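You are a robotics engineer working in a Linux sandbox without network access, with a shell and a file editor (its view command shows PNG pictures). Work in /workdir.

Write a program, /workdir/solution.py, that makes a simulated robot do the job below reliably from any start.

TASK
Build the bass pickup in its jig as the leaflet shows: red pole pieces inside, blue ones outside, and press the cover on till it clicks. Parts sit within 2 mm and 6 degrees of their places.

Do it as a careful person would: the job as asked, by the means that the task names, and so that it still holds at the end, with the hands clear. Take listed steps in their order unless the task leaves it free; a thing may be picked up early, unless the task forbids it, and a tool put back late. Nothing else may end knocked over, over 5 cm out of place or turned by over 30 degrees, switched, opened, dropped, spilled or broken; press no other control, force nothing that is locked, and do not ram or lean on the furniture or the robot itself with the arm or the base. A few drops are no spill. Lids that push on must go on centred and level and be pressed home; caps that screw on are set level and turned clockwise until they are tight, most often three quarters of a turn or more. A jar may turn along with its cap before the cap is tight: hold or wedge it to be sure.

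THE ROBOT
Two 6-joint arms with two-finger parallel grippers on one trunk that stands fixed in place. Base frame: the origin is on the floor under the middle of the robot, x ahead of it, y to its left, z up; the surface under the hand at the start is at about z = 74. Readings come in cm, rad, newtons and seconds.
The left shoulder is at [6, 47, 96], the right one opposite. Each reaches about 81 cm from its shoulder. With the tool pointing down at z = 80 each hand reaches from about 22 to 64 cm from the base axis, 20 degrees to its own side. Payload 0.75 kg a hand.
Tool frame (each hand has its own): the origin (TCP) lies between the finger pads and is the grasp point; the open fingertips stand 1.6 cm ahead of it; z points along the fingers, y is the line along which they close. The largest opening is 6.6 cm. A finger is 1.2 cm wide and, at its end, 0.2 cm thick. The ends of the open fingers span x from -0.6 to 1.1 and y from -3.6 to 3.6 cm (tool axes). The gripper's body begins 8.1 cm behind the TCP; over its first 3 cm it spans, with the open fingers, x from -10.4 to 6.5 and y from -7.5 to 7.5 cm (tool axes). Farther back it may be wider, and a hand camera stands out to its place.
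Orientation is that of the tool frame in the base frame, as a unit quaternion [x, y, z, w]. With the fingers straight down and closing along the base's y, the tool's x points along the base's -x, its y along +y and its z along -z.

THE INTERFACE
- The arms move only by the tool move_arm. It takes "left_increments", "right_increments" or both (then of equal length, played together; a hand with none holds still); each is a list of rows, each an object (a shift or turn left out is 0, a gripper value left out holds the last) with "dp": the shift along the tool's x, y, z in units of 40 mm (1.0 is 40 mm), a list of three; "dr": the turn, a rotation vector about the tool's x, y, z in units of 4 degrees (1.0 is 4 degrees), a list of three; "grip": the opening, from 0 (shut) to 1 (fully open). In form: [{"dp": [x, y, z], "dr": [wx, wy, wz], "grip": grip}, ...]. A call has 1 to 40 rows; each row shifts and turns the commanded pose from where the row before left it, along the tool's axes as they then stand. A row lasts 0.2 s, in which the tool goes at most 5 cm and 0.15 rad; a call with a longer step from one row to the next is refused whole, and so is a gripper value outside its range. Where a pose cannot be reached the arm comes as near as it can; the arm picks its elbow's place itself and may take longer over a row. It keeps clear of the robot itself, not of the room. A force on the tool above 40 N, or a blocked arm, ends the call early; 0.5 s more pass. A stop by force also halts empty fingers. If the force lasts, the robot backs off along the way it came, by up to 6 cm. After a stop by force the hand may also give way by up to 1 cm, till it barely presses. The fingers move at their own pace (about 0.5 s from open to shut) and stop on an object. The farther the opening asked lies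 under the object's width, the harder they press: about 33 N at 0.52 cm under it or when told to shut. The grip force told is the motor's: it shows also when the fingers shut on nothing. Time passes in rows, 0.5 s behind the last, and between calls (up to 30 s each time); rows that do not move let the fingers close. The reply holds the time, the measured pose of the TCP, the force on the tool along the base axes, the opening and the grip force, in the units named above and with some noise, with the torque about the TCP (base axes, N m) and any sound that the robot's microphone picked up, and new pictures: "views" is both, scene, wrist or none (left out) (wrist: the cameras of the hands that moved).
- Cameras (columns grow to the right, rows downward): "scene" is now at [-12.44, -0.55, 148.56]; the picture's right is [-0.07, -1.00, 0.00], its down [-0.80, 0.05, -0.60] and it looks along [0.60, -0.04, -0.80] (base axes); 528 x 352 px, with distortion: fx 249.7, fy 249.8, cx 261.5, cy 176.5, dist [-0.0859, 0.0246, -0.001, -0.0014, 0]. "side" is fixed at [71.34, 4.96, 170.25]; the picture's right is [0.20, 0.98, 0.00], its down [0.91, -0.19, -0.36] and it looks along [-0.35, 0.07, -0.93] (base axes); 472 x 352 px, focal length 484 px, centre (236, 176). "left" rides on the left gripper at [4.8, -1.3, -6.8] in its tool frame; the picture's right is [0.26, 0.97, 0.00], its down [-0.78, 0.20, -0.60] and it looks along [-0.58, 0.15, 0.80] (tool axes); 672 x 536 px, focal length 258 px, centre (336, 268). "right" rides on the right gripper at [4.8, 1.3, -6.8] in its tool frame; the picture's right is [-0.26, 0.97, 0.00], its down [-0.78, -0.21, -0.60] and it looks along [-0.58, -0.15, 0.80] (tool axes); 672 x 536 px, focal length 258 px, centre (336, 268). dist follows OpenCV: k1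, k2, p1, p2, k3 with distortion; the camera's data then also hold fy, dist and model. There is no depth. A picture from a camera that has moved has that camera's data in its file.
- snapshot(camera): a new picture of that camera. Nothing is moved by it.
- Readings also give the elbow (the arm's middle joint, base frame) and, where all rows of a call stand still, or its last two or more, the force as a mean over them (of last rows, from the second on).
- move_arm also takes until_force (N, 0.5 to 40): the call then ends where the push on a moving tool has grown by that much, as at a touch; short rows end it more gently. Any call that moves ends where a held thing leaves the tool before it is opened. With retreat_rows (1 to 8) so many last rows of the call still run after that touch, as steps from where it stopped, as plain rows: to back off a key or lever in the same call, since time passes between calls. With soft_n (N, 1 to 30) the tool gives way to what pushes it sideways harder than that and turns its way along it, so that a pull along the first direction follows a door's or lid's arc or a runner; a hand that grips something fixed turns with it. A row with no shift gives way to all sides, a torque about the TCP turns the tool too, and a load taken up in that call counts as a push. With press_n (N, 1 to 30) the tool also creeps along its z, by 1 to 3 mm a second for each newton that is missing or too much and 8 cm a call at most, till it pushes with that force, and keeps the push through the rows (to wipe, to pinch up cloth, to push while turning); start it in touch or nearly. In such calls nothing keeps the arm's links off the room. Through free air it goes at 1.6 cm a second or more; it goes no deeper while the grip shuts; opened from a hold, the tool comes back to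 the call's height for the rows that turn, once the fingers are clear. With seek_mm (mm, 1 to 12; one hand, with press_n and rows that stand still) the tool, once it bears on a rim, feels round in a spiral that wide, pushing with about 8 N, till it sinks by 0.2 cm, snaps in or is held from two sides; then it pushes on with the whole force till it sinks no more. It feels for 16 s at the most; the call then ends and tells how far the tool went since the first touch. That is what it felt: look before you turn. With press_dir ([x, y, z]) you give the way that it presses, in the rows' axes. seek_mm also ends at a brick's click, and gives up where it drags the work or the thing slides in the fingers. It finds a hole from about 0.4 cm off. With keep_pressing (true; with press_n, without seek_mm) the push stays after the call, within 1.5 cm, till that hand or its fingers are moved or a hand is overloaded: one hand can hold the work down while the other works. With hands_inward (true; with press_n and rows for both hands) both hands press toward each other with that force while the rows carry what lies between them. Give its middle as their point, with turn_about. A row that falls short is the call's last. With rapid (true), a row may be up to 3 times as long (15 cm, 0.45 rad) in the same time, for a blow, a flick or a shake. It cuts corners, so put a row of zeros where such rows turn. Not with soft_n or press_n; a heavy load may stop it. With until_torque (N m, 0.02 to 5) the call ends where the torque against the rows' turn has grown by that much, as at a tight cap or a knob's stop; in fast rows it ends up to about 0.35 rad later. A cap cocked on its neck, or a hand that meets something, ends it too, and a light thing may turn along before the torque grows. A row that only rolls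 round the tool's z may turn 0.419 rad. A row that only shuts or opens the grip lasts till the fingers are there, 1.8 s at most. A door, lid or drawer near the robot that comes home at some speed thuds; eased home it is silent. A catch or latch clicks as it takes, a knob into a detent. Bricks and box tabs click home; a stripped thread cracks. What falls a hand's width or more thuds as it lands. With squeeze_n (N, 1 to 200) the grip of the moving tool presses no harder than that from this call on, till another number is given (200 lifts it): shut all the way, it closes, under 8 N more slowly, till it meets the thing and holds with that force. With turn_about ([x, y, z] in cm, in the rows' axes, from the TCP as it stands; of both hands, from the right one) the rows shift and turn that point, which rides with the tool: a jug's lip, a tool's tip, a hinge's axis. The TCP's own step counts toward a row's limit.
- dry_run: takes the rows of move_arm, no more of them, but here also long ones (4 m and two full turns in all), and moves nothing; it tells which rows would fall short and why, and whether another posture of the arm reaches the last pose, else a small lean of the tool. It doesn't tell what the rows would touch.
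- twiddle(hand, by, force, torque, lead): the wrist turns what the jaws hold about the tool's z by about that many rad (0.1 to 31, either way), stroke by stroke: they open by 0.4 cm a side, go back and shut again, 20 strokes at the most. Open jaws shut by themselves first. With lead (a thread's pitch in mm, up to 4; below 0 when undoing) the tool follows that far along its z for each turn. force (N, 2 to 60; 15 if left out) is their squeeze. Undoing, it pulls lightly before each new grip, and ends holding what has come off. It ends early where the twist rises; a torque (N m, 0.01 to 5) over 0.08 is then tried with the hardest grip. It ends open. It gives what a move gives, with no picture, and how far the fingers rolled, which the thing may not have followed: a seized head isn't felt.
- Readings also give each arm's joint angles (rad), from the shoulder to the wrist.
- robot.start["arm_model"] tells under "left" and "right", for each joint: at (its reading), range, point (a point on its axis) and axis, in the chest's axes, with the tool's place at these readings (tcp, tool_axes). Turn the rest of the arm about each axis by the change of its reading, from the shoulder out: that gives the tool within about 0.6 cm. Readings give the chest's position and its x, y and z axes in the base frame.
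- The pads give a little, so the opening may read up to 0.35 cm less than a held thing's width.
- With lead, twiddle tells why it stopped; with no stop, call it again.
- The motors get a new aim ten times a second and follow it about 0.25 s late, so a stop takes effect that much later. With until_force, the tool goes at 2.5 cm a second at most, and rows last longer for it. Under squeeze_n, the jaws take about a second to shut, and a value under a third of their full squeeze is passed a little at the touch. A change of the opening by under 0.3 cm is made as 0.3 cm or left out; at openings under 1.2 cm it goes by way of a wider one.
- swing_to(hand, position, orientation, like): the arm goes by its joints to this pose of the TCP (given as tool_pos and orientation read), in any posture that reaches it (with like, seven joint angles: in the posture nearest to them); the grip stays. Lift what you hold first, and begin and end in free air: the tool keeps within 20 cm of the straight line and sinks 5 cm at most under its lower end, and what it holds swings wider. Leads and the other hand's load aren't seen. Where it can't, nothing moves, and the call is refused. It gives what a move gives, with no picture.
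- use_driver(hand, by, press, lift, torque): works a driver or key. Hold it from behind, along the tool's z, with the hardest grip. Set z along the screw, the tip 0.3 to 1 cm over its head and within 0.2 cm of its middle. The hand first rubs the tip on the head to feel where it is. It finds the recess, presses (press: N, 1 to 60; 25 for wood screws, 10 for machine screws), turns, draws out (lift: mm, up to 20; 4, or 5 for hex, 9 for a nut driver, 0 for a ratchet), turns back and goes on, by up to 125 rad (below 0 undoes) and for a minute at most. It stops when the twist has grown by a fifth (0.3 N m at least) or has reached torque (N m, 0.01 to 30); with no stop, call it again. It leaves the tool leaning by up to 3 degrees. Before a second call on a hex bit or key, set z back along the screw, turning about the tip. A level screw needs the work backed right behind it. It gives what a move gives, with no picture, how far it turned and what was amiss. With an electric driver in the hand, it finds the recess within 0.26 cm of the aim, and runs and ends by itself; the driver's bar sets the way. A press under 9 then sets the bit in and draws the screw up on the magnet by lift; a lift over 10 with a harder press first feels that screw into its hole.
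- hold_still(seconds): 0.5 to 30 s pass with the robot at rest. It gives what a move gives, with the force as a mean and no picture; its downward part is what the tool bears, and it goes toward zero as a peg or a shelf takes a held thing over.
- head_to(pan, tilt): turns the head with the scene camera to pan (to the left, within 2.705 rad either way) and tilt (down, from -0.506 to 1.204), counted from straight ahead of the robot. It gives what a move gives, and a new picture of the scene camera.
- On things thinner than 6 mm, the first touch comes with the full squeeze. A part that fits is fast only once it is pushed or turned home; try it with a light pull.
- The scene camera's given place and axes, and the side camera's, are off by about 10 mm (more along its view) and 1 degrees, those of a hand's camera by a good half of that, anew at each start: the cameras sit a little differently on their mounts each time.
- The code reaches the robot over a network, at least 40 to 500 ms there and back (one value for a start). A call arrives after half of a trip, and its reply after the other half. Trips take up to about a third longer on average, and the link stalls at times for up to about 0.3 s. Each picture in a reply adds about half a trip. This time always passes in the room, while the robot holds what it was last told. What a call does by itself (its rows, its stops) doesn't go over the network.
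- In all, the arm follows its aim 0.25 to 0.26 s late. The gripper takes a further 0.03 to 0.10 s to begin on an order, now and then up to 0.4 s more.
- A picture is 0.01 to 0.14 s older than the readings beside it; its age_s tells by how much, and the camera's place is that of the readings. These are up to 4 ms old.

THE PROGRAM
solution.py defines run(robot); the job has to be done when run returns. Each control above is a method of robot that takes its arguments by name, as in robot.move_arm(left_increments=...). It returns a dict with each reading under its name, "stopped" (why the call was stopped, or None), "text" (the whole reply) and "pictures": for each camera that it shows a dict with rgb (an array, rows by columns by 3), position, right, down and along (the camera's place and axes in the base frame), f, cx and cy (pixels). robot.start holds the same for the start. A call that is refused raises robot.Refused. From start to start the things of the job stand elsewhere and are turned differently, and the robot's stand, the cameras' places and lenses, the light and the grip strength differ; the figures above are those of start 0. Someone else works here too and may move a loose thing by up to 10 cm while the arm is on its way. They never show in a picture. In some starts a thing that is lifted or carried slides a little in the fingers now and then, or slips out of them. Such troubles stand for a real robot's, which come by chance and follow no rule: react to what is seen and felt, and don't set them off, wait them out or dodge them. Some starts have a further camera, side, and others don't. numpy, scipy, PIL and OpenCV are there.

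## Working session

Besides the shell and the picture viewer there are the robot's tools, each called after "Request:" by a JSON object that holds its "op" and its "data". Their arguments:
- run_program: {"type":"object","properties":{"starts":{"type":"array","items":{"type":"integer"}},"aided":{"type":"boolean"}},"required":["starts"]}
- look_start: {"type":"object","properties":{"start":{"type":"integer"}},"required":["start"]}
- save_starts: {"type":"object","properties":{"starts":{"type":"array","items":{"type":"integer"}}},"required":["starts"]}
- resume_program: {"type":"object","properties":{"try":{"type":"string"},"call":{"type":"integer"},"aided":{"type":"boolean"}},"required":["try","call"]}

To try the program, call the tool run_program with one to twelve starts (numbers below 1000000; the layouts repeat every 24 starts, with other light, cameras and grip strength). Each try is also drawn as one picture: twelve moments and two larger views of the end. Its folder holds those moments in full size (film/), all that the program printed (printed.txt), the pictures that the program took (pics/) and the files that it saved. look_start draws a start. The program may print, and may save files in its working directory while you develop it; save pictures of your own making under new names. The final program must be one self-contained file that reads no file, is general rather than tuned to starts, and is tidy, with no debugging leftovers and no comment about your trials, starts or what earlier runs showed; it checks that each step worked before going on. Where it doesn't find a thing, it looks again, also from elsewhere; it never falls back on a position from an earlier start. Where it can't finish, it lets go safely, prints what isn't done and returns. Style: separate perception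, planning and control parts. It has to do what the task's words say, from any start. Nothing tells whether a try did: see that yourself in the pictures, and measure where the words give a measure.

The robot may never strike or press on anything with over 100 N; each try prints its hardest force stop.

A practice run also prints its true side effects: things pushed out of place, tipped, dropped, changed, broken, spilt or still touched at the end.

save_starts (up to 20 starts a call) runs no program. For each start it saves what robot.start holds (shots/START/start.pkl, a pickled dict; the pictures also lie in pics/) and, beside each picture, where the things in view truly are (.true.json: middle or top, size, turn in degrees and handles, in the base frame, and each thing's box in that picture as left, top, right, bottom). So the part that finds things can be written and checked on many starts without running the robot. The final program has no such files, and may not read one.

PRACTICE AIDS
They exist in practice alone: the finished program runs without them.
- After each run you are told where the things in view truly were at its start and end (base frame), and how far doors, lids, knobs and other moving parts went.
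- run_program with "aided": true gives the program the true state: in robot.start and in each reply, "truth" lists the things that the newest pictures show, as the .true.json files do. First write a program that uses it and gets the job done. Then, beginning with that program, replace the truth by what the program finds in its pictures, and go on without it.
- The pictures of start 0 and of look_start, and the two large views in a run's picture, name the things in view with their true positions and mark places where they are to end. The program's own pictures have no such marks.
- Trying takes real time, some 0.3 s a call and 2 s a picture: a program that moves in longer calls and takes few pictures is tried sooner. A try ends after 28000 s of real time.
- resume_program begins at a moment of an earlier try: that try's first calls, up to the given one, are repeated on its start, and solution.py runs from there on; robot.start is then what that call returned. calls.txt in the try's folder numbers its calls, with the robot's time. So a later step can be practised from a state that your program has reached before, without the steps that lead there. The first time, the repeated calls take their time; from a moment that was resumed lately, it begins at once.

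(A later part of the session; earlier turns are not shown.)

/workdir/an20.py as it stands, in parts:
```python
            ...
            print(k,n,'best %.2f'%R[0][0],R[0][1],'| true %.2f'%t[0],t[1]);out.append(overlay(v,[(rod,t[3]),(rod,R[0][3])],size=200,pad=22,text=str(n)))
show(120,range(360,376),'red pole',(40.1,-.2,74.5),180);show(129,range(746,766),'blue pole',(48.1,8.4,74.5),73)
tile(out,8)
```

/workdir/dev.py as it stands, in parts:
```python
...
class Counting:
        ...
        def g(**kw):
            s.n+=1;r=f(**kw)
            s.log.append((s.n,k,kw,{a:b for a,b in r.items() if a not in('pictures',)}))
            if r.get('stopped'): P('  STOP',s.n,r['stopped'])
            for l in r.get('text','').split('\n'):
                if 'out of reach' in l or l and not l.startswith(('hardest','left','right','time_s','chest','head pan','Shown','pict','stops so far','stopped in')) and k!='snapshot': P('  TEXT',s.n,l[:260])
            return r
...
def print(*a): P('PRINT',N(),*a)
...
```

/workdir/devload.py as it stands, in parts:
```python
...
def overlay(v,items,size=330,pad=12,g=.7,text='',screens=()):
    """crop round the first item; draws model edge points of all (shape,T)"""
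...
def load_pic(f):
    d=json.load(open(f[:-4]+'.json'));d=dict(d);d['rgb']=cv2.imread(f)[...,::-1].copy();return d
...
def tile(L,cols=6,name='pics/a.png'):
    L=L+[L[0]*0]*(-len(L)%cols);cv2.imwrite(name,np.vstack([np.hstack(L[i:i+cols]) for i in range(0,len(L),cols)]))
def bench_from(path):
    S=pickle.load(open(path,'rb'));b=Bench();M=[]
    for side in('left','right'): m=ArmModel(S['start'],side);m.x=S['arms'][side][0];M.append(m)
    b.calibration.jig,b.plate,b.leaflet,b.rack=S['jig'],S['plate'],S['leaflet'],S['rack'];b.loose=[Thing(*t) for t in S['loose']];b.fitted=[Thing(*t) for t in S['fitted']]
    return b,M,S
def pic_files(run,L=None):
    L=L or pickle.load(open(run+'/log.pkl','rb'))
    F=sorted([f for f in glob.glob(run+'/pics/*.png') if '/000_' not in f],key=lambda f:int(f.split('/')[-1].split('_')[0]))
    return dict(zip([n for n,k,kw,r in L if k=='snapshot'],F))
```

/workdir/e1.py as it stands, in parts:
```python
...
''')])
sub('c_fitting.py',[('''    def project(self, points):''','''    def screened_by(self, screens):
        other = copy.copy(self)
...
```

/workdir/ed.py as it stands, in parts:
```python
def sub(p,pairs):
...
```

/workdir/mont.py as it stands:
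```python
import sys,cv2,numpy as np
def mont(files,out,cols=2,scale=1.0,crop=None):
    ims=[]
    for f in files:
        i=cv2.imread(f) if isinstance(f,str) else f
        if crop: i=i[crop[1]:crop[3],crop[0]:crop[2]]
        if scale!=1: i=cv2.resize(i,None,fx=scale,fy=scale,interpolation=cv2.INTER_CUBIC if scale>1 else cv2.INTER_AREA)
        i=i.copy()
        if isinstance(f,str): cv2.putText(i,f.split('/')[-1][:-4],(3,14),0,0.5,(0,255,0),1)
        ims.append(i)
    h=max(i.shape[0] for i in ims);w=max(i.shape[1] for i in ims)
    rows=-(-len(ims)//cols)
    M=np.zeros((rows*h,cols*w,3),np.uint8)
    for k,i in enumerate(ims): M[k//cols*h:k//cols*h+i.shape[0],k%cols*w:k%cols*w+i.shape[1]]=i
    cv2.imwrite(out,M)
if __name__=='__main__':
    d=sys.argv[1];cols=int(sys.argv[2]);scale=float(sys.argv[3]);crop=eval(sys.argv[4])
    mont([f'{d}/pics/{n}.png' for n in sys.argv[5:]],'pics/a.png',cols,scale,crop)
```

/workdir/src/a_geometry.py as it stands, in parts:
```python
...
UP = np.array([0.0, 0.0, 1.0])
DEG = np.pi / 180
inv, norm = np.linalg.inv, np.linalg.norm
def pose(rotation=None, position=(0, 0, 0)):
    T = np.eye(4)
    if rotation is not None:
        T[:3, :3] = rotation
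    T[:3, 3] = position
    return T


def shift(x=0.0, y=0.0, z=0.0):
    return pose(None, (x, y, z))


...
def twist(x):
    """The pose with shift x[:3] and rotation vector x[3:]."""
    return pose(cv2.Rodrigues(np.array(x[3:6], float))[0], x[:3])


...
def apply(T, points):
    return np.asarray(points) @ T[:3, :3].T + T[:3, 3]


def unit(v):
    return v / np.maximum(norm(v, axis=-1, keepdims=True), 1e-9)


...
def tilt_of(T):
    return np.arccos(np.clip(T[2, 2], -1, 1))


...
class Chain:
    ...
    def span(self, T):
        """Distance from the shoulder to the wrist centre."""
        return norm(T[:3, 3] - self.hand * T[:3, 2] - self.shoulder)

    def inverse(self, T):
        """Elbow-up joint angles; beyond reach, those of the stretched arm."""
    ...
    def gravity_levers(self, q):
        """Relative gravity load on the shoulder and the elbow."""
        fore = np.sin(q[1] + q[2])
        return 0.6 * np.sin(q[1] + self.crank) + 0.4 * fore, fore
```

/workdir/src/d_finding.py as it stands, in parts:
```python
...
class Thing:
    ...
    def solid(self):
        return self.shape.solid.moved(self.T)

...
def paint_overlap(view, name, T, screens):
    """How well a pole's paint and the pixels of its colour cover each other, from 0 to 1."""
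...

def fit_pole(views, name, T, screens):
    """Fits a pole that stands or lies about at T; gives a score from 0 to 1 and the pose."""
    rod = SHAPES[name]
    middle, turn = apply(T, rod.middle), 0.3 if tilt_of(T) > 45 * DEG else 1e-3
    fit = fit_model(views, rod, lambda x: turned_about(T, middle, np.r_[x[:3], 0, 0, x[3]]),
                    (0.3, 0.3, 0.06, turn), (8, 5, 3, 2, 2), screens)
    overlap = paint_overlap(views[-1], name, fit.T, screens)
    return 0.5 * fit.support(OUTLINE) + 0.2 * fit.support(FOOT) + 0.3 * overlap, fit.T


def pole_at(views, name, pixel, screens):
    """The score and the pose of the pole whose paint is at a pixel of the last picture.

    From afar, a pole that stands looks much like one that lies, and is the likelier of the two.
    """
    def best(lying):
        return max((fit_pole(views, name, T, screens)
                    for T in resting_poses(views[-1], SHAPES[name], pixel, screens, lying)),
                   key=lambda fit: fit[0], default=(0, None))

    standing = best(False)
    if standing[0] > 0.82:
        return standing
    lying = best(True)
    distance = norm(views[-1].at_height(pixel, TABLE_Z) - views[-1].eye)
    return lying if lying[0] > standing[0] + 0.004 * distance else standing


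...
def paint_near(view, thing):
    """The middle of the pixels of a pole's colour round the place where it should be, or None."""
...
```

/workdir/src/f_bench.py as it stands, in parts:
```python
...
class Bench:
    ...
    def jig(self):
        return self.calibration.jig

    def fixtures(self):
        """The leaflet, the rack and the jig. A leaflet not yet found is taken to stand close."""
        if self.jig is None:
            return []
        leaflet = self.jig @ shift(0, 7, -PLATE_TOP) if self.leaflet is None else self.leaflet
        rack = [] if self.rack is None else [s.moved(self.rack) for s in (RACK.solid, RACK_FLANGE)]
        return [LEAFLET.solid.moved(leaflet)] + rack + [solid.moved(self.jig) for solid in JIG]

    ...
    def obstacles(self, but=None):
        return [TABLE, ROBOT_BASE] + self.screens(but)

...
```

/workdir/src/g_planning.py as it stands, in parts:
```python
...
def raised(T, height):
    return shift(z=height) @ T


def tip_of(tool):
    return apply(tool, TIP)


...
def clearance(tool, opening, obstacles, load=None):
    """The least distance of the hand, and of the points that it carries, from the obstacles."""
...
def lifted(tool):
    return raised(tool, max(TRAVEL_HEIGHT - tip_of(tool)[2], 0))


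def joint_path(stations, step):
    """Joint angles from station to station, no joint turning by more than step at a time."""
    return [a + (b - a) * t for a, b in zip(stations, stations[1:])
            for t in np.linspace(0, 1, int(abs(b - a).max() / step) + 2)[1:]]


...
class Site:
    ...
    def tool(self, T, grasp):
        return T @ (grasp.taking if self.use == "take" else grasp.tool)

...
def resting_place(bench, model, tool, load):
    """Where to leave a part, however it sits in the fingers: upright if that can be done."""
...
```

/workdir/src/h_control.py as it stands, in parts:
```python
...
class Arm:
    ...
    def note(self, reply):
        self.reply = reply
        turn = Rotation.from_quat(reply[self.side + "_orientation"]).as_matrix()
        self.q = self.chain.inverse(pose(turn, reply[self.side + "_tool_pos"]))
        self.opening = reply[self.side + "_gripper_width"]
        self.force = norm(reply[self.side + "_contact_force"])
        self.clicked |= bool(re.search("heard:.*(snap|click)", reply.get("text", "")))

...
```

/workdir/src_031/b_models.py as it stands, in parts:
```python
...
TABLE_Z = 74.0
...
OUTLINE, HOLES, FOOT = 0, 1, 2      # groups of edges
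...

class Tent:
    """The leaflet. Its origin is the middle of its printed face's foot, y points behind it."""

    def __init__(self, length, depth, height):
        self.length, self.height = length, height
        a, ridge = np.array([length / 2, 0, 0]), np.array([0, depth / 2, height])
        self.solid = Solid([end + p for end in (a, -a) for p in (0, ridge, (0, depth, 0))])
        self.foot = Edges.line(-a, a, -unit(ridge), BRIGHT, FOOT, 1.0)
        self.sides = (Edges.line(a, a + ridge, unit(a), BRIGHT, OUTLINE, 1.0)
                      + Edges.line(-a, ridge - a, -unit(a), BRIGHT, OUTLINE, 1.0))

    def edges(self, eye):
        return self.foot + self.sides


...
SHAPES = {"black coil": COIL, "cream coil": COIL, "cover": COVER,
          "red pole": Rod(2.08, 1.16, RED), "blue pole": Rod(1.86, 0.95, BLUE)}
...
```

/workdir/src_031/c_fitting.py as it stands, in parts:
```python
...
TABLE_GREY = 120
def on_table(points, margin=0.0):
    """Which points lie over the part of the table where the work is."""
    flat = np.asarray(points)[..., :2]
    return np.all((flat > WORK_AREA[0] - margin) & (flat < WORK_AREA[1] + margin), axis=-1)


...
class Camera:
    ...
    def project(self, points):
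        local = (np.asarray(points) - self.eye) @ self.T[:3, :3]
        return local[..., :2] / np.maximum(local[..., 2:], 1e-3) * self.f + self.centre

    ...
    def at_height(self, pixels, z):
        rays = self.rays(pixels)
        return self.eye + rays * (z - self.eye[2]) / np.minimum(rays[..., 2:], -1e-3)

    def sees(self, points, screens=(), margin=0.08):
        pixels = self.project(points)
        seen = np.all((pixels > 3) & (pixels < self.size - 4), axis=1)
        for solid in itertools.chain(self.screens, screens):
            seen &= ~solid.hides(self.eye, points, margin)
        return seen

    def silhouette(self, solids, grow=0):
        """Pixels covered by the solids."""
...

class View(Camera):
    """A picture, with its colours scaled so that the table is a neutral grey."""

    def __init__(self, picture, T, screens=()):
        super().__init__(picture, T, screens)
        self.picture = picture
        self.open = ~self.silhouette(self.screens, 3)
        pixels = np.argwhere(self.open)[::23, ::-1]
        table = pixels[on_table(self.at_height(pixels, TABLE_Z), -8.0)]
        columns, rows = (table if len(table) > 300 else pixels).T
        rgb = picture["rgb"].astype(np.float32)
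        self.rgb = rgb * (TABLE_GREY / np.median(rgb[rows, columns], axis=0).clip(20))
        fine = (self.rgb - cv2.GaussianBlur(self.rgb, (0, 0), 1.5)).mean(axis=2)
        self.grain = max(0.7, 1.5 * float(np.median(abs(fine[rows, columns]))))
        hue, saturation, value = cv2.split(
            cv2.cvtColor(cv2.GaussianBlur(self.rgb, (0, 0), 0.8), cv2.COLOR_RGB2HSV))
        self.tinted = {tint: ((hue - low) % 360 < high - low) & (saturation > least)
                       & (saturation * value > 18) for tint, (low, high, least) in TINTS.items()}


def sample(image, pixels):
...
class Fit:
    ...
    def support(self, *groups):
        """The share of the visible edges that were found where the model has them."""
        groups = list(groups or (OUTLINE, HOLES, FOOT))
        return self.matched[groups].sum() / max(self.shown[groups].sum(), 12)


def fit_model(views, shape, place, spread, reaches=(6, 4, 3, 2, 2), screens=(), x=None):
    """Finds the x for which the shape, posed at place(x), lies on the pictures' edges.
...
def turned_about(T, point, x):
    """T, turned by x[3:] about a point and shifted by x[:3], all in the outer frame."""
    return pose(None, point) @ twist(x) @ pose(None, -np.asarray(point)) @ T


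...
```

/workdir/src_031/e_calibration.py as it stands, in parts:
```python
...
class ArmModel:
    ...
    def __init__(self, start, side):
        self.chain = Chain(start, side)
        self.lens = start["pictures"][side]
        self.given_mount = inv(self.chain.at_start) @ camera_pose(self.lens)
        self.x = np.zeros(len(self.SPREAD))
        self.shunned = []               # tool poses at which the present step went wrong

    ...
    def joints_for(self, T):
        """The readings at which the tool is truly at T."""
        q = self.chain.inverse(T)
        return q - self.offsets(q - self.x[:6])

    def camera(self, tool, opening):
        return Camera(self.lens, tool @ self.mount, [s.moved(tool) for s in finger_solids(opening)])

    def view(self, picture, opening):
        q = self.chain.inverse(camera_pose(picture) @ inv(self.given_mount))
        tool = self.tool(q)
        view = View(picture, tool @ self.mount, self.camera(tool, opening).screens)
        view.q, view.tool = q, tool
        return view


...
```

View /workdir/pics/a.png

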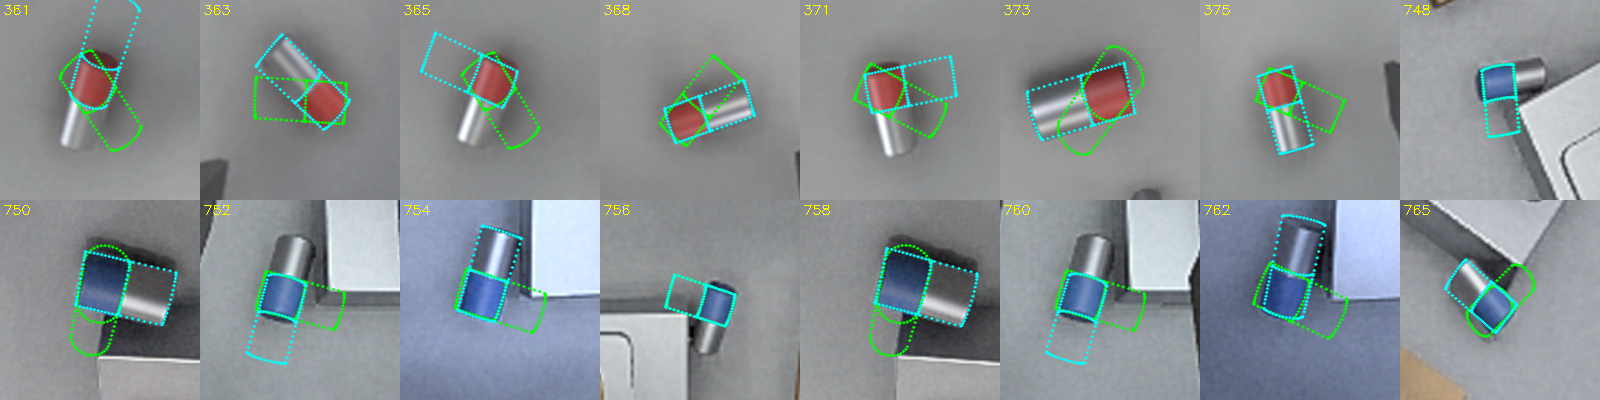

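```bash
cd /workdir && sed -i 's/(40.1,-.2,74.5),180)/(40.3,1.1,74.5),133)/; s/(48.1,8.4,74.5),73)/(48.1,8.2,74.5),166)/' an20.py && python3 an20.py; cat > an21.py <<'EOF'
from devload import *
def states(run): return sorted(int(f.split('_')[-1][:-4]) for f in glob.glob(run+'/state_*.pkl'))
for k in (129,120,125):
    run='runs/032_start%d'%k;F=pic_files(run);b,M,S=bench_from('%s/state_%d.pkl'%(run,states(run)[0]));C=[[],[]]
    for n,f in list(F.items())[::2]:
        i='right' in f;p=load_pic(f);v=M[i].view(p,3);g=(v.rgb.sum((0,1))/p['rgb'].sum((0,1)));C[i].append([g[0]/g[1],g[2]/g[1],g[1]])
    for c in C: c=np.array(c);print(k,len(c),*[np.quantile(c[:,j],[0,.05,.5,.95,1]) for j in range(3)])
L=pickle.load(open('/workdir/runs/032_start121/log.pkl','rb'));b,M,S=bench_from('/workdir/runs/032_start121/state_453.pkl');m=M[0]
for n,k,kw,r in L:
    if 478<=n<=513 and n%3==0 and k=='move_arm':
        T=pose(Rotation.from_quat(r['left_orientation']).as_matrix(),r['left_tool_pos']);q=m.chain.inverse(T)
        print(n,tip_of(m.tool(q)),(q*1000).round().astype(int),np.array(r['left_contact_force']),len(kw['left_increments']))
EOF
python3 an21.py; grep -h "lower.* 0.05 " runs/03[12]*/dev.txt | awk '{print $4}' | sort -n | uniq -c | tr '\n' ' '
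```

```text
120 361 best 0.72 -49 z74.5 0.85 0.16(37) 0.88 | true 0.63 120 z74.4 0.58 0.45(36) 0.85
120 363 best 0.76 137 z74.5 0.78 0.66(36) 0.79 | true 0.76 137 z74.5 0.78 0.66(36) 0.79
120 365 best 0.75 38 z74.5 0.96 0.14(37) 0.83 | true 0.72 135 z74.5 0.68 0.66(35) 0.83
120 368 best 0.83 133 z74.4 0.87 0.67(36) 0.88 | true 0.83 133 z74.4 0.87 0.67(36) 0.88
120 371 best 0.78 -139 z74.5 0.96 0.24(36) 0.85 | true 0.77 134 z74.5 0.69 0.84(35) 0.86
120 373 best 0.88 130 z74.5 0.93 0.71(36) 0.93 | true 0.88 130 z74.5 0.93 0.71(36) 0.93
120 375 best 0.89 133 z74.4 0.94 0.77(35) 0.90 | true 0.89 133 z74.4 0.94 0.77(35) 0.90
129 748 best 0.78 70 z74.5 0.94 0.36(17) 0.79 | true 0.74 164 z74.4 0.69 0.72(32) 0.84
129 750 best 0.81 167 z74.4 0.75 0.91(31) 0.85 | true 0.81 167 z74.4 0.75 0.91(31) 0.85
129 752 best 0.71 -16 z74.5 0.93 0.02(33) 0.81 | true 0.60 173 z74.5 0.53 0.47(32) 0.82
129 754 best 0.56 167 z74.5 0.60 0.78(32) 0.33 | true 0.56 167 z74.5 0.60 0.78(32) 0.33
129 756 best 0.82 72 z74.5 0.97 0.41(19) 0.85 | true 0.75 164 z74.5 0.71 0.72(32) 0.83
129 758 best 0.80 166 z74.4 0.75 0.88(31) 0.83 | true 0.80 166 z74.4 0.75 0.88(31) 0.83
129 760 best 0.72 -18 z74.5 0.91 0.11(32) 0.82 | true 0.61 174 z74.5 0.47 0.65(32) 0.80
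129 762 best 0.45 177 z74.5 0.53 0.32(33) 0.42 | true 0.45 177 z74.5 0.53 0.32(33) 0.42
129 765 best 0.74 174 z74.5 0.75 0.62(32) 0.81 | true 0.74 174 z74.5 0.75 0.62(32) 0.81
129 37 [ 0.88  0.92  0.98  0.99  1.00] [ 0.95  0.95  0.97  1.08  1.26] [ 0.79  0.83  0.90  1.22  1.48]
129 20 [ 0.93  0.95  0.96  0.97  0.97] [ 1.00  1.00  1.01  1.03  1.03] [ 0.80  0.85  0.91  1.07  1.21]
120 24 [ 0.92  0.92  0.97  0.98  0.98] [ 0.98  0.99  1.01  1.05  1.14] [ 0.92  0.95  1.05  1.15  1.17]
120 17 [ 0.95  0.96  0.98  0.99  0.99] [ 1.00  1.00  1.01  1.04  1.04] [ 0.97  0.98  1.10  1.27  1.29]
125 24 [ 0.94  0.95  0.98  0.99  1.00] [ 0.95  0.95  0.97  1.01  1.10] [ 0.85  0.88  0.99  1.12  1.33]
125 29 [ 1.00  1.00  1.02  1.03  1.03] [ 0.91  0.91  0.92  0.94  0.95] [ 0.91  1.02  1.10  1.20  1.28]
480 [ 38.42   0.21  77.71] [ -917   952   931  -145  1208 -1631] [-10.40  14.00   2.50] 1
483 [38.38 -0.14 77.51] [ -919   957   929  -153  1195 -1627] [-1.90  2.40  2.50] 1
486 [ 38.25   0.03  77.19] [ -919   961   932  -153  1197 -1622] [-1.30  1.70  2.70] 1
489 [ 38.18   0.07  76.93] [ -919   967   929  -153  1200 -1625] [-9.00 12.10  2.00] 1
492 [ 38.22   0.03  76.77] [ -919   972   925  -153  1199 -1625] [-8.10 10.50  2.90] 1
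495 [38.35 -0.15 76.61] [ -920   975   925  -153  1185 -1624] [ 5.00 -6.40  1.80] 1
498 [ 38.11   0.16  76.35] [ -919   979   924  -153  1200 -1623] [-10.40  13.30   4.00] 1
501 [ 38.15   0.00  76.18] [ -920   982   926  -156  1189 -1620] [ 1.00 -1.20  0.80] 1
504 [ 38.16   0.11  76.07] [ -919   983   927  -155  1190 -1625] [-1.20  0.50  1.70] 1
507 [ 38.16   0.12  76.03] [ -919   985   924  -154  1193 -1625] [ 1.00 -1.50  1.80] 1
510 [ 38.25   0.03  75.89] [ -919   989   921  -153  1187 -1627] [ 0.00  0.80  3.10] 1
513 [ 38.21   0.21  75.87] [ -919   988   923  -148  1193 -1629] [-9.50 11.30  0.60] 1
      2 5       9 6      16 7      18 8      21 9      27 10      31 11      29 12      26 13      18 14      16 15      13 16       9 17       8 18       6 19      11 20       4 21       2 22       3 23       1 25       2 26       2 27       3 28       2 31       1 32       5 34 
```

```bash
cd /workdir && cat > an22.py <<'EOF'
from devload import *
import re
def states(run): return sorted(int(f.split('_')[-1][:-4]) for f in glob.glob(run+'/state_*.pkl'))
def trace(run,n0,cnt):
    L=pickle.load(open(run+'/log.pkl','rb'));s=max(x for x in states(run) if x<=n0);b,M,S=bench_from('%s/state_%d.pkl'%(run,s))
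    cmd={k:S['arms'][k][1] for k in S['arms']};o=[];last=None
    for n,k,kw,r in L:
        if n<=s or k!='move_arm': continue
        side='left' if 'left_increments' in kw else 'right';m=M[side=='right']
        for row in kw[side+'_increments']: cmd[side]=cmd[side]@twist(np.r_[np.array(row.get('dp',[0,0,0]))*4,np.array(row.get('dr',[0,0,0]))*4*DEG])
        q=m.chain.inverse(pose(Rotation.from_quat(r[side+'_orientation']).as_matrix(),r[side+'_tool_pos']))
        if n0-1<=n<=n0+cnt: o.append('%.0f/%+.1f'%((m.chain.inverse(cmd[side])-q)[1]*1000,(q-last)[1]*1000));lev=m.chain.gravity_levers(q)[0]
        last=q
    print(run[5:],n0,cnt,'edge %.0f'%(22-19*lev),' '.join(o[:14]))
R=[]
for run in sorted(glob.glob('runs/03[12]_*')):
    for l in open(run+'/dev.txt'):
        m=re.match(r'\s+lower (\d+) 0.05 (\d+) (\S+)$',l)
        if m: R.append((int(m[2]),run,int(m[1]),m[3]))
R.sort()
for c,run,n,e in R[-8:]+R[100:103]+R[20:22]: print(e,end=' ');trace(run,n,c-1)
EOF
python3 an22.py
```

```text
p-0.0,-0.6,0.9 031_start94 201 30 edge 4 -3/+57.9 -0/-2.9 -0/+3.2 -0/+2.9 0/+2.7 -3/+5.9 1/+1.5 1/+1.5 -0/+3.0 0/+1.8 -2/+3.3 1/+0.2 -0/+1.7 1/-0.3
p-0.3,-0.4,4.9 032_start129 675 30 edge 8 5/+97.1 6/+8.3 8/+4.7 8/+3.8 8/+2.9 8/+2.5 7/+3.7 6/+4.2 5/+4.6 8/+0.6 8/+0.5 8/+0.3 9/+2.1 10/+1.4
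n1.6,0.6,0.5 032_start123 416 31 edge 5 5/+59.8 10/+2.7 9/+3.0 8/+4.2 7/+5.1 10/+1.2 10/+0.0 10/-0.5 8/+1.1 9/+0.0 11/+1.3 6/+6.1 4/+3.7 7/+0.4
n0.7,-0.1,3.5 031_start82 441 33 edge 4 -0/+48.8 5/+4.5 6/+0.0 7/-0.3 4/+2.6 5/+0.7 5/+0.6 3/+2.3 7/-1.7 3/+1.1 4/+0.9 5/-0.5 1/+2.8 6/+1.2
n1.8,0.3,5.2 032_start121 479 33 edge 4 -0/+68.9 1/+4.2 2/+4.7 6/+0.8 7/-0.3 6/+0.6 4/+3.1 7/+0.0 7/-0.1 7/+0.2 3/+6.3 1/+4.8 5/-0.3 4/+0.7
n1.7,0.5,6.0 032_start124 271 33 edge 4 -5/+49.6 -1/-0.9 0/+0.6 -5/+6.0 -3/+2.8 -4/+3.6 2/-2.0 -2/+2.0 -1/-0.0 -1/+0.2 -3/+1.5 1/+0.4 0/+1.1 -1/+2.7
n1.3,-0.0,6.0 032_start127 192 33 edge 5 -3/+61.2 5/-1.1 3/+0.9 3/+1.7 5/-0.3 5/+2.5 4/-0.2 1/+2.9 4/-0.2 -1/+5.2 2/+0.9 2/-0.0 2/-0.0 1/+0.5
n1.3,-0.4,7.2 032_start129 710 33 edge 8 5/+98.5 7/+6.7 8/+4.2 6/+5.7 7/+4.5 7/+3.8 6/+3.9 7/+2.3 8/+1.7 7/+2.4 8/+1.0 9/-0.1 7/+1.3 7/+1.3
p-1.1,0.4,0.7 031_start92 499 10 edge 5 -2/+57.1 -6/+11.4 -1/+5.9 -2/+5.1 1/+2.2 -1/+3.2 -3/+4.0 -3/+3.2 -3/+2.9 -0/-0.1 -4/+6.2
p-0.9,-0.3,1.0 031_start94 355 10 edge 4 -2/+58.9 -3/+11.4 2/+2.1 -3/+6.7 -2/+4.2 -4/+5.5 -2/+2.4 -3/+2.9 -3/+2.7 -1/+0.2 -2/+4.6
p-0.7,-0.3,0.9 031_start95 237 10 edge 5 4/+48.6 4/+8.7 5/+7.0 2/+9.2 4/+4.7 3/+4.7 1/+5.4 6/-0.2 5/+0.8 1/+6.5 1/+1.9
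n-2.5,0.7,0.4 032_start123 608 6 edge 4 16/+44.0 17/+8.3 16/+6.5 14/+8.2 13/+6.6 15/+3.9 10/+7.9
n-0.7,0.1,0.2 032_start123 815 6 edge 5 18/+55.3 13/+16.7 16/+12.4 12/+13.6 13/+10.1 13/+8.1 12/+8.5
```

```bash
cd /workdir && cat > an23.py <<'EOF'
from devload import *
for f,side in (('runs/032_start120/state_429.pkl',0),('runs/032_start121/state_453.pkl',1),('runs/032_start123/state_701.pkl',1)):
    b,M,S=bench_from(f);m=M[side];A=S['arms'][('left','right')[side]];load=Thing(*A[5]);r=A[3];sd=('left','right')[side]
    q=m.chain.inverse(pose(Rotation.from_quat(r[sd+'_orientation']).as_matrix(),r[sd+'_tool_pos']));tool=m.tool(q)
    T=resting_place(b,m,tool,load);goal=raised(T,3)@inv(load.T)
    first,last=m.joints_for(lifted(tool)),m.joints_for(lifted(goal));print(f,first,last,tip_of(tool),tip_of(goal))
    ob=b.obstacles();print([clearance(m.tool(q),.8,ob,load.solid.corners) for q in (first,last)])
    halfway=m.tool((first+last)/2);inward=unit((m.chain.shoulder-halfway[:3,3])*(1,1,0))
    for up,back in ((0,0),(3,0),(5,5),(9,10),(14,15),(20,20)):
        via=(first+last)/2;via[:3]=m.joints_for(shift(*(up*UP+back*inward))@halfway)[:3]
        C=np.array([[clearance(m.tool(q),.8,[o],load.solid.corners) for o in ob] for q in joint_path([first,via,last],.07)])
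        i,j=np.unravel_index(C.argmin(),C.shape);print('  ',up,back,'%.2f'%C.min(),i,len(C),'obst',j,tip_of(m.tool(via)))
EOF
python3 an23.py; grep -A6 "PLAN.*cover.*seat" runs/032_start125/dev.txt | tail -3 | cut -c1-150;  grep "bear" runs/032_start125/dev.txt | cut -c1-250; grep -h "bear" runs/03[12]*/dev.txt | awk '$3>=5{print $4,NF-4,$(NF-1)}' | tr '\n' ';'
```

```text
runs/032_start120/state_429.pkl [-0.80  0.65  1.59 -0.98  0.60  1.57] [-1.22  0.69  1.62  1.25  0.69  1.26] [ 38.49   0.38  80.61] [ 37.93   0.02  78.54]
[np.float64(5.281724792463692), np.float64(1.5800121910929512)]
   0 0 -0.01 15 32 obst 0 [ 35.33   5.43  75.43]
   3 0 1.58 31 32 obst 1 [ 36.10   4.23  78.81]
   5 5 0.57 23 32 obst 1 [ 32.58   9.36  80.48]
   9 10 0.78 26 32 obst 1 [ 30.08  12.89  84.65]
   14 15 0.93 28 32 obst 1 [ 28.46  14.97  90.43]
   20 20 1.17 29 32 obst 1 [ 27.61  15.67  98.49]
runs/032_start121/state_453.pkl [ 0.78  0.63  1.64  1.04  0.58 -1.61] [ 1.24  0.92  1.16 -0.90  1.22 -1.25] [37.75 -0.58 80.97] [38.06 -0.02 78.46]
[np.float64(6.577748483446001), np.float64(1.7100812945714203)]
   0 0 -0.55 16 28 obst 0 [32.16 -2.41 74.91]
   3 0 0.97 21 28 obst 1 [32.86 -1.25 78.07]
   5 5 0.31 22 28 obst 1 [29.47 -7.03 79.89]
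   9 10 0.60 24 28 obst 1 [ 27.08 -11.18  83.90]
   14 15 0.94 25 28 obst 1 [ 25.56 -13.90  89.12]
   20 20 1.10 27 30 obst 1 [ 24.97 -15.14  96.04]
runs/032_start123/state_701.pkl [ 0.79  0.64  1.65  1.08  0.62 -1.65] [ 1.26  0.91  1.15 -0.90  1.22 -1.22] [37.76 -0.65 80.85] [ 37.90   0.03  78.29]
[np.float64(6.398786036703825), np.float64(1.557041451062716)]
   0 0 -0.46 17 30 obst 0 [31.62 -2.25 75.04]
   3 0 0.85 23 30 obst 1 [32.34 -1.10 78.19]
   5 5 0.46 24 30 obst 1 [28.99 -6.87 80.02]
   9 10 0.57 26 30 obst 1 [ 26.66 -11.01  84.04]
   14 15 0.89 27 30 obst 1 [ 25.24 -13.76  89.26]
   20 20 1.29 28 30 obst 1 [ 24.81 -15.08  96.18]
  held 727 [-0.4 0.0 0.5|0.1 -0.1 -0.0]
  plate True [-1.5 1.0 -0.0|-0.0 0.0 0.6]
  fitted 731 cover [0.2 -0.2 1.4|0.7 0.8 -0.1]
  bear 748 5 True 1,-1,-0.4/8,2,10 2,-0,-0.5/7,2,13 3,-0,-0.8/5,1,16 3,0,-1.8/4,2,18 -0,-0,-1.0/-14,-1,4
True 5 2,-1,-2.0/2,1,21;True 5 3,0,-1.4/-2,1,21;True 5 2,0,-2.1/3,0,21;True 5 3,-1,-1.3/2,2,18;True 4 2,-0,-1.7/2,-0,17;True 6 3,0,-1.4/4,0,18;True 5 3,-0,-1.7/-2,1,19;True 7 5,0,-1.8/4,1,19;True 5 3,0,-1.7/-2,2,19;True 5 1,-0,-1.7/-1,-0,21;True 4 2,0,-2.6/1,1,19;True 5 1,-1,-1.9/-1,1,20;True 5 2,0,-1.6/5,2,18;True 5 3,0,-1.8/4,2,18;True 4 1,-0,-2.4/3,1,19;True 4 2,-0,-1.7/-1,2,19;
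```

```bash
cd /workdir && python3 - <<'EOF'
from devload import *
def states(run): return sorted(int(f.split('_')[-1][:-4]) for f in glob.glob(run+'/state_*.pkl'))
for k,lo,hi in ((125,728,734),(129,742,747)):
    run='runs/032_start%d'%k;L=pickle.load(open(run+'/log.pkl','rb'));b,M,S=bench_from('%s/state_%d.pkl'%(run,max(s for s in states(run) if s<lo)))
    for n,kk,kw,r in L:
        if lo<=n<=hi and kk=='move_arm':
            side='left' if 'left_increments' in kw else 'right';m=M[side=='right'];T=pose(Rotation.from_quat(r[side+'_orientation']).as_matrix(),r[side+'_tool_pos']);q=m.chain.inverse(T);tool=m.tool(q)
            C=[clearance(tool,r[side+'_gripper_width'],[o]) for o in b.obstacles()]
            print(k,n,len(kw[side+'_increments']),tip_of(tool),q,np.array(r[side+'_contact_force']),r[side+'_gripper_width'],'span %.1f clear %.1f/%d'%(m.chain.span(T),min(C),np.argmin(C)),(r['stopped'] or '')[-150:])
            if r['stopped'] and k==125: print([(np.round(x.get('dp',0),2),np.round(x.get('dr',0),1)) for x in kw[side+'_increments'][:5]])
    print(b.leaflet[:3,3],b.jig[:3,3])
EOF
```

```text
125 728 1 [51.56 -0.42 76.72] [ 0.68  1.11  0.75  0.46  0.99  2.06] [-14.80 -11.40   3.20] 5.46 span 58.3 clear 0.4/7 
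125 729 10 [51.52 -0.10 80.82] [ 0.68  1.07  0.69  0.43  1.08  2.12] [11.00  8.20 -6.90] 5.46 span 58.7 clear 2.4/10 
125 730 8 [57.81 -5.93 82.33] [ 0.54  1.17  0.44  0.47  1.24  2.02] [-29.20 -17.50   5.70] 6.58 span 60.1 clear 4.5/14 
125 732 40 [58.32 -5.06 86.94] [ 0.54  1.15  0.35  0.47  1.29  2.06] [-8.40 -5.00  1.20] 0.0 span 60.4 clear 7.6/2  row 3 (right hand): the force on the tool passed its limit at 40 N (the readings are from after the stop); the commanded pose is now the measured one
[(array([ 0.44,  0.07, -0.41]), array([-0.20,  0.20, -0.00])), (array([ 0.16,  0.01, -0.17]), array([-0.10,  0.10, -0.10])), (array([ 0.04, -0.02,  0.02]), array([-0.10, -0.20, -1.70])), (array([ 0.04, -0.02,  0.02]), array([-0.10, -0.20, -1.70])), (array([ 0.05, -0.01,  0.02]), array([-0.10, -0.20, -1.70]))]
125 733 6 [57.94 -6.69 80.38] [ 0.53  1.18  0.49  0.47  1.21  2.00] [ 7.80  3.90  2.00] 6.61 span 59.9 clear 3.1/14 
[67.01 -9.30 74.00] [51.70 -0.41 75.70]
129 742 1 [ 48.20   8.21  75.28] [-0.86  0.74  1.72  1.69  0.30 -1.98] [-19.20  16.00  19.20] 1.51 span 43.9 clear 0.3/5 
129 743 1 [ 48.20   8.21  75.28] [-0.86  0.74  1.72  1.70  0.30 -1.98] [-16.40  15.10  18.20] 1.51 span 43.9 clear 0.3/5 
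129 744 1 [ 48.25   7.78  75.38] [-0.87  0.74  1.71  1.69  0.30 -1.98] [-3.60  2.80  4.20] 0.0 span 44.1 clear 0.1/17 
129 745 1 [ 48.63   8.27  75.40] [-0.86  0.74  1.71  1.73  0.31 -2.01] [-7.50  7.20 11.00] 1.57 span 44.0 clear 0.4/5 
129 746 29 [ 48.85   9.14  75.86] [-0.84  0.72  1.72  1.60  0.29 -1.86] [ 0.60 -1.00  0.90] 6.6 span 43.8 clear -0.0/3 n row 5 (left hand): the force on the tool passed its limit at 42 N (the readings are from after the stop); the commanded pose is now the measured one
129 747 29 [ 41.13   6.60  88.29] [-1.04  0.82  0.91  0.46  1.56  1.24] [-6.90 12.70 -0.80] 6.6 span 56.8 clear 10.0/1 
[ 69.51 -13.95  74.00] [52.11 -0.17 75.70]
```

```bash
cd /workdir && cp -r src src_032 && cat > an24.py <<'EOF'
"""every logged picture with a loose pole in view: does pole_at give the true attitude?"""
import sys,os
os.environ['OMP_NUM_THREADS']=os.environ['OPENBLAS_NUM_THREADS']='1'
from devload import *
if len(sys.argv)>2:
    for _f in sorted(glob.glob('/workdir/%s/[a-z]_*.py'%sys.argv[2])): exec(compile(open(_f).read(),_f,'exec'))
cv2.setNumThreads(1)
def states(run): return sorted(int(f.split('_')[-1][:-4]) for f in glob.glob(run+'/state_*.pkl'))
R=[]
for run in sorted(glob.glob('runs/032_*'))+['runs/031_start89','runs/031_start87']:
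    L=pickle.load(open(run+'/log.pkl','rb'));F=pic_files(run,L);b,M,S=bench_from('%s/state_%d.pkl'%(run,states(run)[0]));op={'left':6.6,'right':6.6};cnt=0
    for n,k,kw,r in L:
        if k!='snapshot':
            for s in op: op[s]=r[s+'_gripper_width']
            continue
        side=kw['camera'];m=M[side=='right'];tr=r.get('truth') or []
        if isinstance(tr,dict): tr=tr.get('things',tr)
        P=[t for t in tr if 'pole piece' in t['name'] and (t['tilt']>70 and t['tilt']<110 or t['centre'][2]<75.1 and n%9==0)]
        if n<12 or P and op[side]>1.2: v=m.view(load_pic(F[n]),op[side])
        if n<12 or op[side]<1.2: continue
        for t in P:
            name='red pole' if 'red' in t['name'] else 'blue pole';c=np.array(t['centre'])+np.r_[b.jig[:2,3]-np.round(b.jig[:2,3]/(1,5))*(1,5),0];d=norm(c-v.eye)
            sc=b.fixtures()
            if d>32 or not v.sees(c+np.array([[1,0,0],[-1,0,0],[0,1,0],[0,-1,0],[0,0,1.]])*1.1,sc[:1]).all(): continue
            px=paint_near(v,Thing(name,pose(None,c-SHAPES[name].middle)))
            if px is None: continue
            s,T=pole_at([v],name,px,sc)
            if T is None: continue
            R.append((run[-3:],n,t['tilt']>45,d,s,tilt_of(T)>.8,(np.arctan2(T[1,2],T[0,2])/DEG-t['yaw']+180)%360-180,norm((apply(T,SHAPES[name].height/2*UP)-c)[:2]),c[2],T,name,F[n]))
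pickle.dump(R,open(sys.argv[1],'wb'))
EOF
python3 - <<'EOF'
from ed import sub
sub('c_fitting.py',[(('class View(Camera):','        fine = '),'''class View(Camera):
    """A picture, with its colours scaled so that the table is a neutral grey.

    table_colours are those that the same camera has shown before.
    """

    def __init__(self, picture, T, screens, table_colours):
        super().__init__(picture, T, screens)
        self.picture = picture
        self.open = ~self.silhouette(self.screens, 3)
        rgb, pixels = picture["rgb"].astype(np.float32), np.argwhere(self.open)[::23, ::-1]
        table = on_table(self.at_height(pixels, TABLE_Z), -8.0)
        if len(table_colours) > 2:
            tint = np.log(rgb[pixels[:, 1], pixels[:, 0]] + 5) - np.log(np.median(table_colours, 0))
            table &= np.ptp(tint, axis=1) < 0.2
        columns, rows = (pixels[table] if table.sum() > 200 else pixels).T
        self.table_colour = np.median(rgb[rows, columns], axis=0).clip(20)
        self.rgb = rgb * (TABLE_GREY / self.table_colour)
''')])
sub('e_calibration.py',[('''        self.shunned = [] ''','''        self.table_colours = []
        self.shunned = [] '''),
('''self.camera(tool, opening).screens)
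        view.q, view.tool = q, tool
''','''self.camera(tool, opening).screens,
                    self.table_colours)
        view.q, view.tool = q, tool
        self.table_colours.append(view.table_colour)
''')])
sub('b_models.py',[('''class Tent:''','''class Paint:
    """The painted end of a pole alone."""

    def __init__(self, rod):
        self.rod = rod

    def edges(self, eye):
        edges = self.rod.edges(eye)
        return edges[edges.group == OUTLINE]


class Tent:''')])
sub('d_finding.py',[(('def fit_pole(','def pole_at('),'''def streakiness(view, rod, T):
    """How much a pole's bare end looks like shiny steel, streaked along its axis; from 0 to 1."""
    across = rod.radius * unit(np.cross(T[:3, 2], view.eye - T[:3, 3]))
    axis = apply(T, np.outer(np.linspace(0.15, rod.band - 0.15, 6), UP))
    points = axis[:, None] + np.outer(np.linspace(-1.2, 1.2, 13), across)
    grey = sample(view.rgb, view.project(points)).mean(axis=2)
    streaks = grey.mean(axis=0)
    return min(1.5 * streaks.std() / (streaks.std() + (grey - streaks).std() + 6), 1)


def fit_pole(views, name, T, screens):
    """Fits a pole that stands or lies about at T; gives a score from 0 to 1 and the pose."""
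    rod, lying = SHAPES[name], tilt_of(T) > 45 * DEG
    middle = apply(T, rod.middle)
    fit = fit_model(views, Paint(rod) if lying else rod,
                    lambda x: turned_about(T, middle, np.r_[x[:3], 0, 0, x[3]]),
                    (0.3, 0.3, 0.06, 0.3 if lying else 1e-3), (8, 5, 3, 2, 2), screens)
    overlap = paint_overlap(views[-1], name, fit.T, screens)
    if lying:
        steel = streakiness(views[-1], rod, fit.T)
        return 0.35 * fit.support(OUTLINE) + 0.35 * steel + 0.3 * overlap, fit.T
    return 0.5 * fit.support(OUTLINE) + 0.2 * fit.support(FOOT) + 0.3 * overlap, fit.T


''')])
EOF
(python3 an24.py old_l.pkl src_032 & python3 an24.py new_l.pkl; wait); cat > cmp_l.py <<'EOF'
import pickle,sys,numpy as np
for f in sys.argv[1:]:
    R=pickle.load(open(f,'rb'));L=[r for r in R if r[2]];S=[r for r in R if not r[2]]
    ok=lambda r:r[5] and abs(abs(r[6])-90)<20 and r[7]<.75
    for lo,hi in((0,20),(20,33)):
        A=[r for r in L if lo<r[3]<=hi];B=[r for r in S if lo<r[3]<=hi]
        print(f,lo,'lying',len(A),'right',sum(map(ok,A)),'as standing',sum(not r[5] for r in A),'score q',np.quantile([r[4] for r in A if ok(r)] or [0],[0,.1,.5]).round(2),'| standing',len(B),'as lying',sum(r[5] for r in B))
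    print(' '.join('%s:%d(d%.0f s%.2f %s %.1f z%.1f)'%(r[0],r[1],r[3],r[4],'%.0f'%r[6] if r[5] else 'S',r[7],r[8]) for r in L if not ok(r))[:1500])
EOF
python3 cmp_l.py old_l.pkl new_l.pkl
```

```text
old_l.pkl 0 lying 97 right 81 as standing 3 score q [0.61 0.76 0.88] | standing 45 as lying 0
old_l.pkl 20 lying 37 right 21 as standing 5 score q [0.56 0.69 0.8 ] | standing 77 as lying 1
120:361(d15 s0.66 S 1.1 z74.5) 120:365(d16 s0.76 177 0.8 z74.5) 120:371(d17 s0.78 0 0.8 z74.5) 120:409(d22 s0.77 90 1.0 z74.5) 120:411(d14 s0.47 -89 0.9 z74.5) 121:358(d16 s0.83 -88 1.1 z74.5) 121:373(d30 s0.50 S 0.9 z74.5) 123:278(d24 s0.81 S 0.5 z74.5) 124:225(d23 s0.78 87 1.2 z74.5) 124:309(d22 s0.81 -1 0.8 z74.5) 124:380(d16 s0.78 88 1.1 z74.5) 124:466(d20 s0.54 S 0.4 z74.5) 124:688(d27 s0.75 85 0.9 z74.5) 125:224(d27 s0.76 -23 2.0 z75.9) 126:197(d26 s0.76 S 1.5 z74.5) 126:293(d16 s0.89 89 1.1 z74.5) 126:295(d16 s0.91 90 1.2 z74.5) 126:382(d13 s0.86 89 1.2 z74.5) 126:384(d10 s0.92 89 1.2 z74.5) 126:472(d25 s0.86 -90 1.0 z74.5) 126:589(d30 s0.88 -93 1.0 z74.5) 126:591(d26 s0.87 -91 1.0 z74.5) 127:382(d17 s0.83 S 0.9 z74.5) 129:404(d11 s0.51 -87 0.9 z75.9) 129:410(d24 s0.64 S 0.5 z75.9) 129:415(d14 s0.64 -90 1.0 z75.9) 129:748(d25 s0.78 -2 0.5 z74.5) 129:752(d16 s0.74 -178 0.7 z74.5) 129:756(d26 s0.82 -1 0.6 z74.5) 129:760(d15 s0.74 -178 0.7 z74.5) t89:12(d27 s0.68 -75 1.1 z74.5) t89:49(d23 s0.86 S 0.5 z74.5)
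new_l.pkl 0 lying 97 right 90 as standing 1 score q [0.52 0.76 0.89] | standing 45 as lying 0
new_l.pkl 20 lying 37 right 28 as standing 3 score q [0.59 0.67 0.84] | standing 77 as lying 2
120:411(d14 s0.54 -4 0.9 z74.5) 121:373(d30 s0.50 S 0.9 z74.5) 124:94(d17 s0.64 173 1.1 z74.5) 126:197(d26 s0.88 89 1.2 z74.5) 126:293(d16 s0.92 89 1.1 z74.5) 126:295(d16 s0.95 90 1.2 z74.5) 126:382(d13 s0.87 89 1.2 z74.5) 126:384(d10 s0.85 89 1.2 z74.5) 126:472(d25 s0.94 -88 1.0 z74.5) 126:589(d30 s0.93 -98 1.1 z74.5) 126:591(d26 s0.93 -93 1.0 z74.5) 127:382(d17 s0.83 S 0.9 z74.5) 129:410(d24 s0.64 S 0.5 z75.9) t89:12(d27 s0.65 -63 1.1 z74.5) t89:49(d23 s0.86 S 0.5 z74.5) t89:253(d28 s0.55 -56 1.0 z74.5)
```

```bash
cd /workdir && cat > an25.py <<'EOF'
from devload import *
def states(run): return sorted(int(f.split('_')[-1][:-4]) for f in glob.glob(run+'/state_*.pkl'))
R=pickle.load(open('new_l.pkl','rb'));out=[]
for r in R:
    if r[2] and not (r[5] and abs(abs(r[6])-90)<20) or not r[2] and r[5] or r[2] and r[4]<.66:
        run=r[11].split('/pics')[0];b,M,S=bench_from('%s/state_%d.pkl'%(run,states(run)[0]));v=M['right' in r[11]].view(load_pic(r[11]),3)
        out.append(overlay(v,[(SHAPES[r[10]],r[9])],size=200,pad=25,text='%s:%d d%.0f %.2f%s'%(r[0],r[1],r[3],r[4],'' if r[2] else ' ST')))
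tile(out,8)
EOF
python3 an25.py
```

```text
(no output)
```

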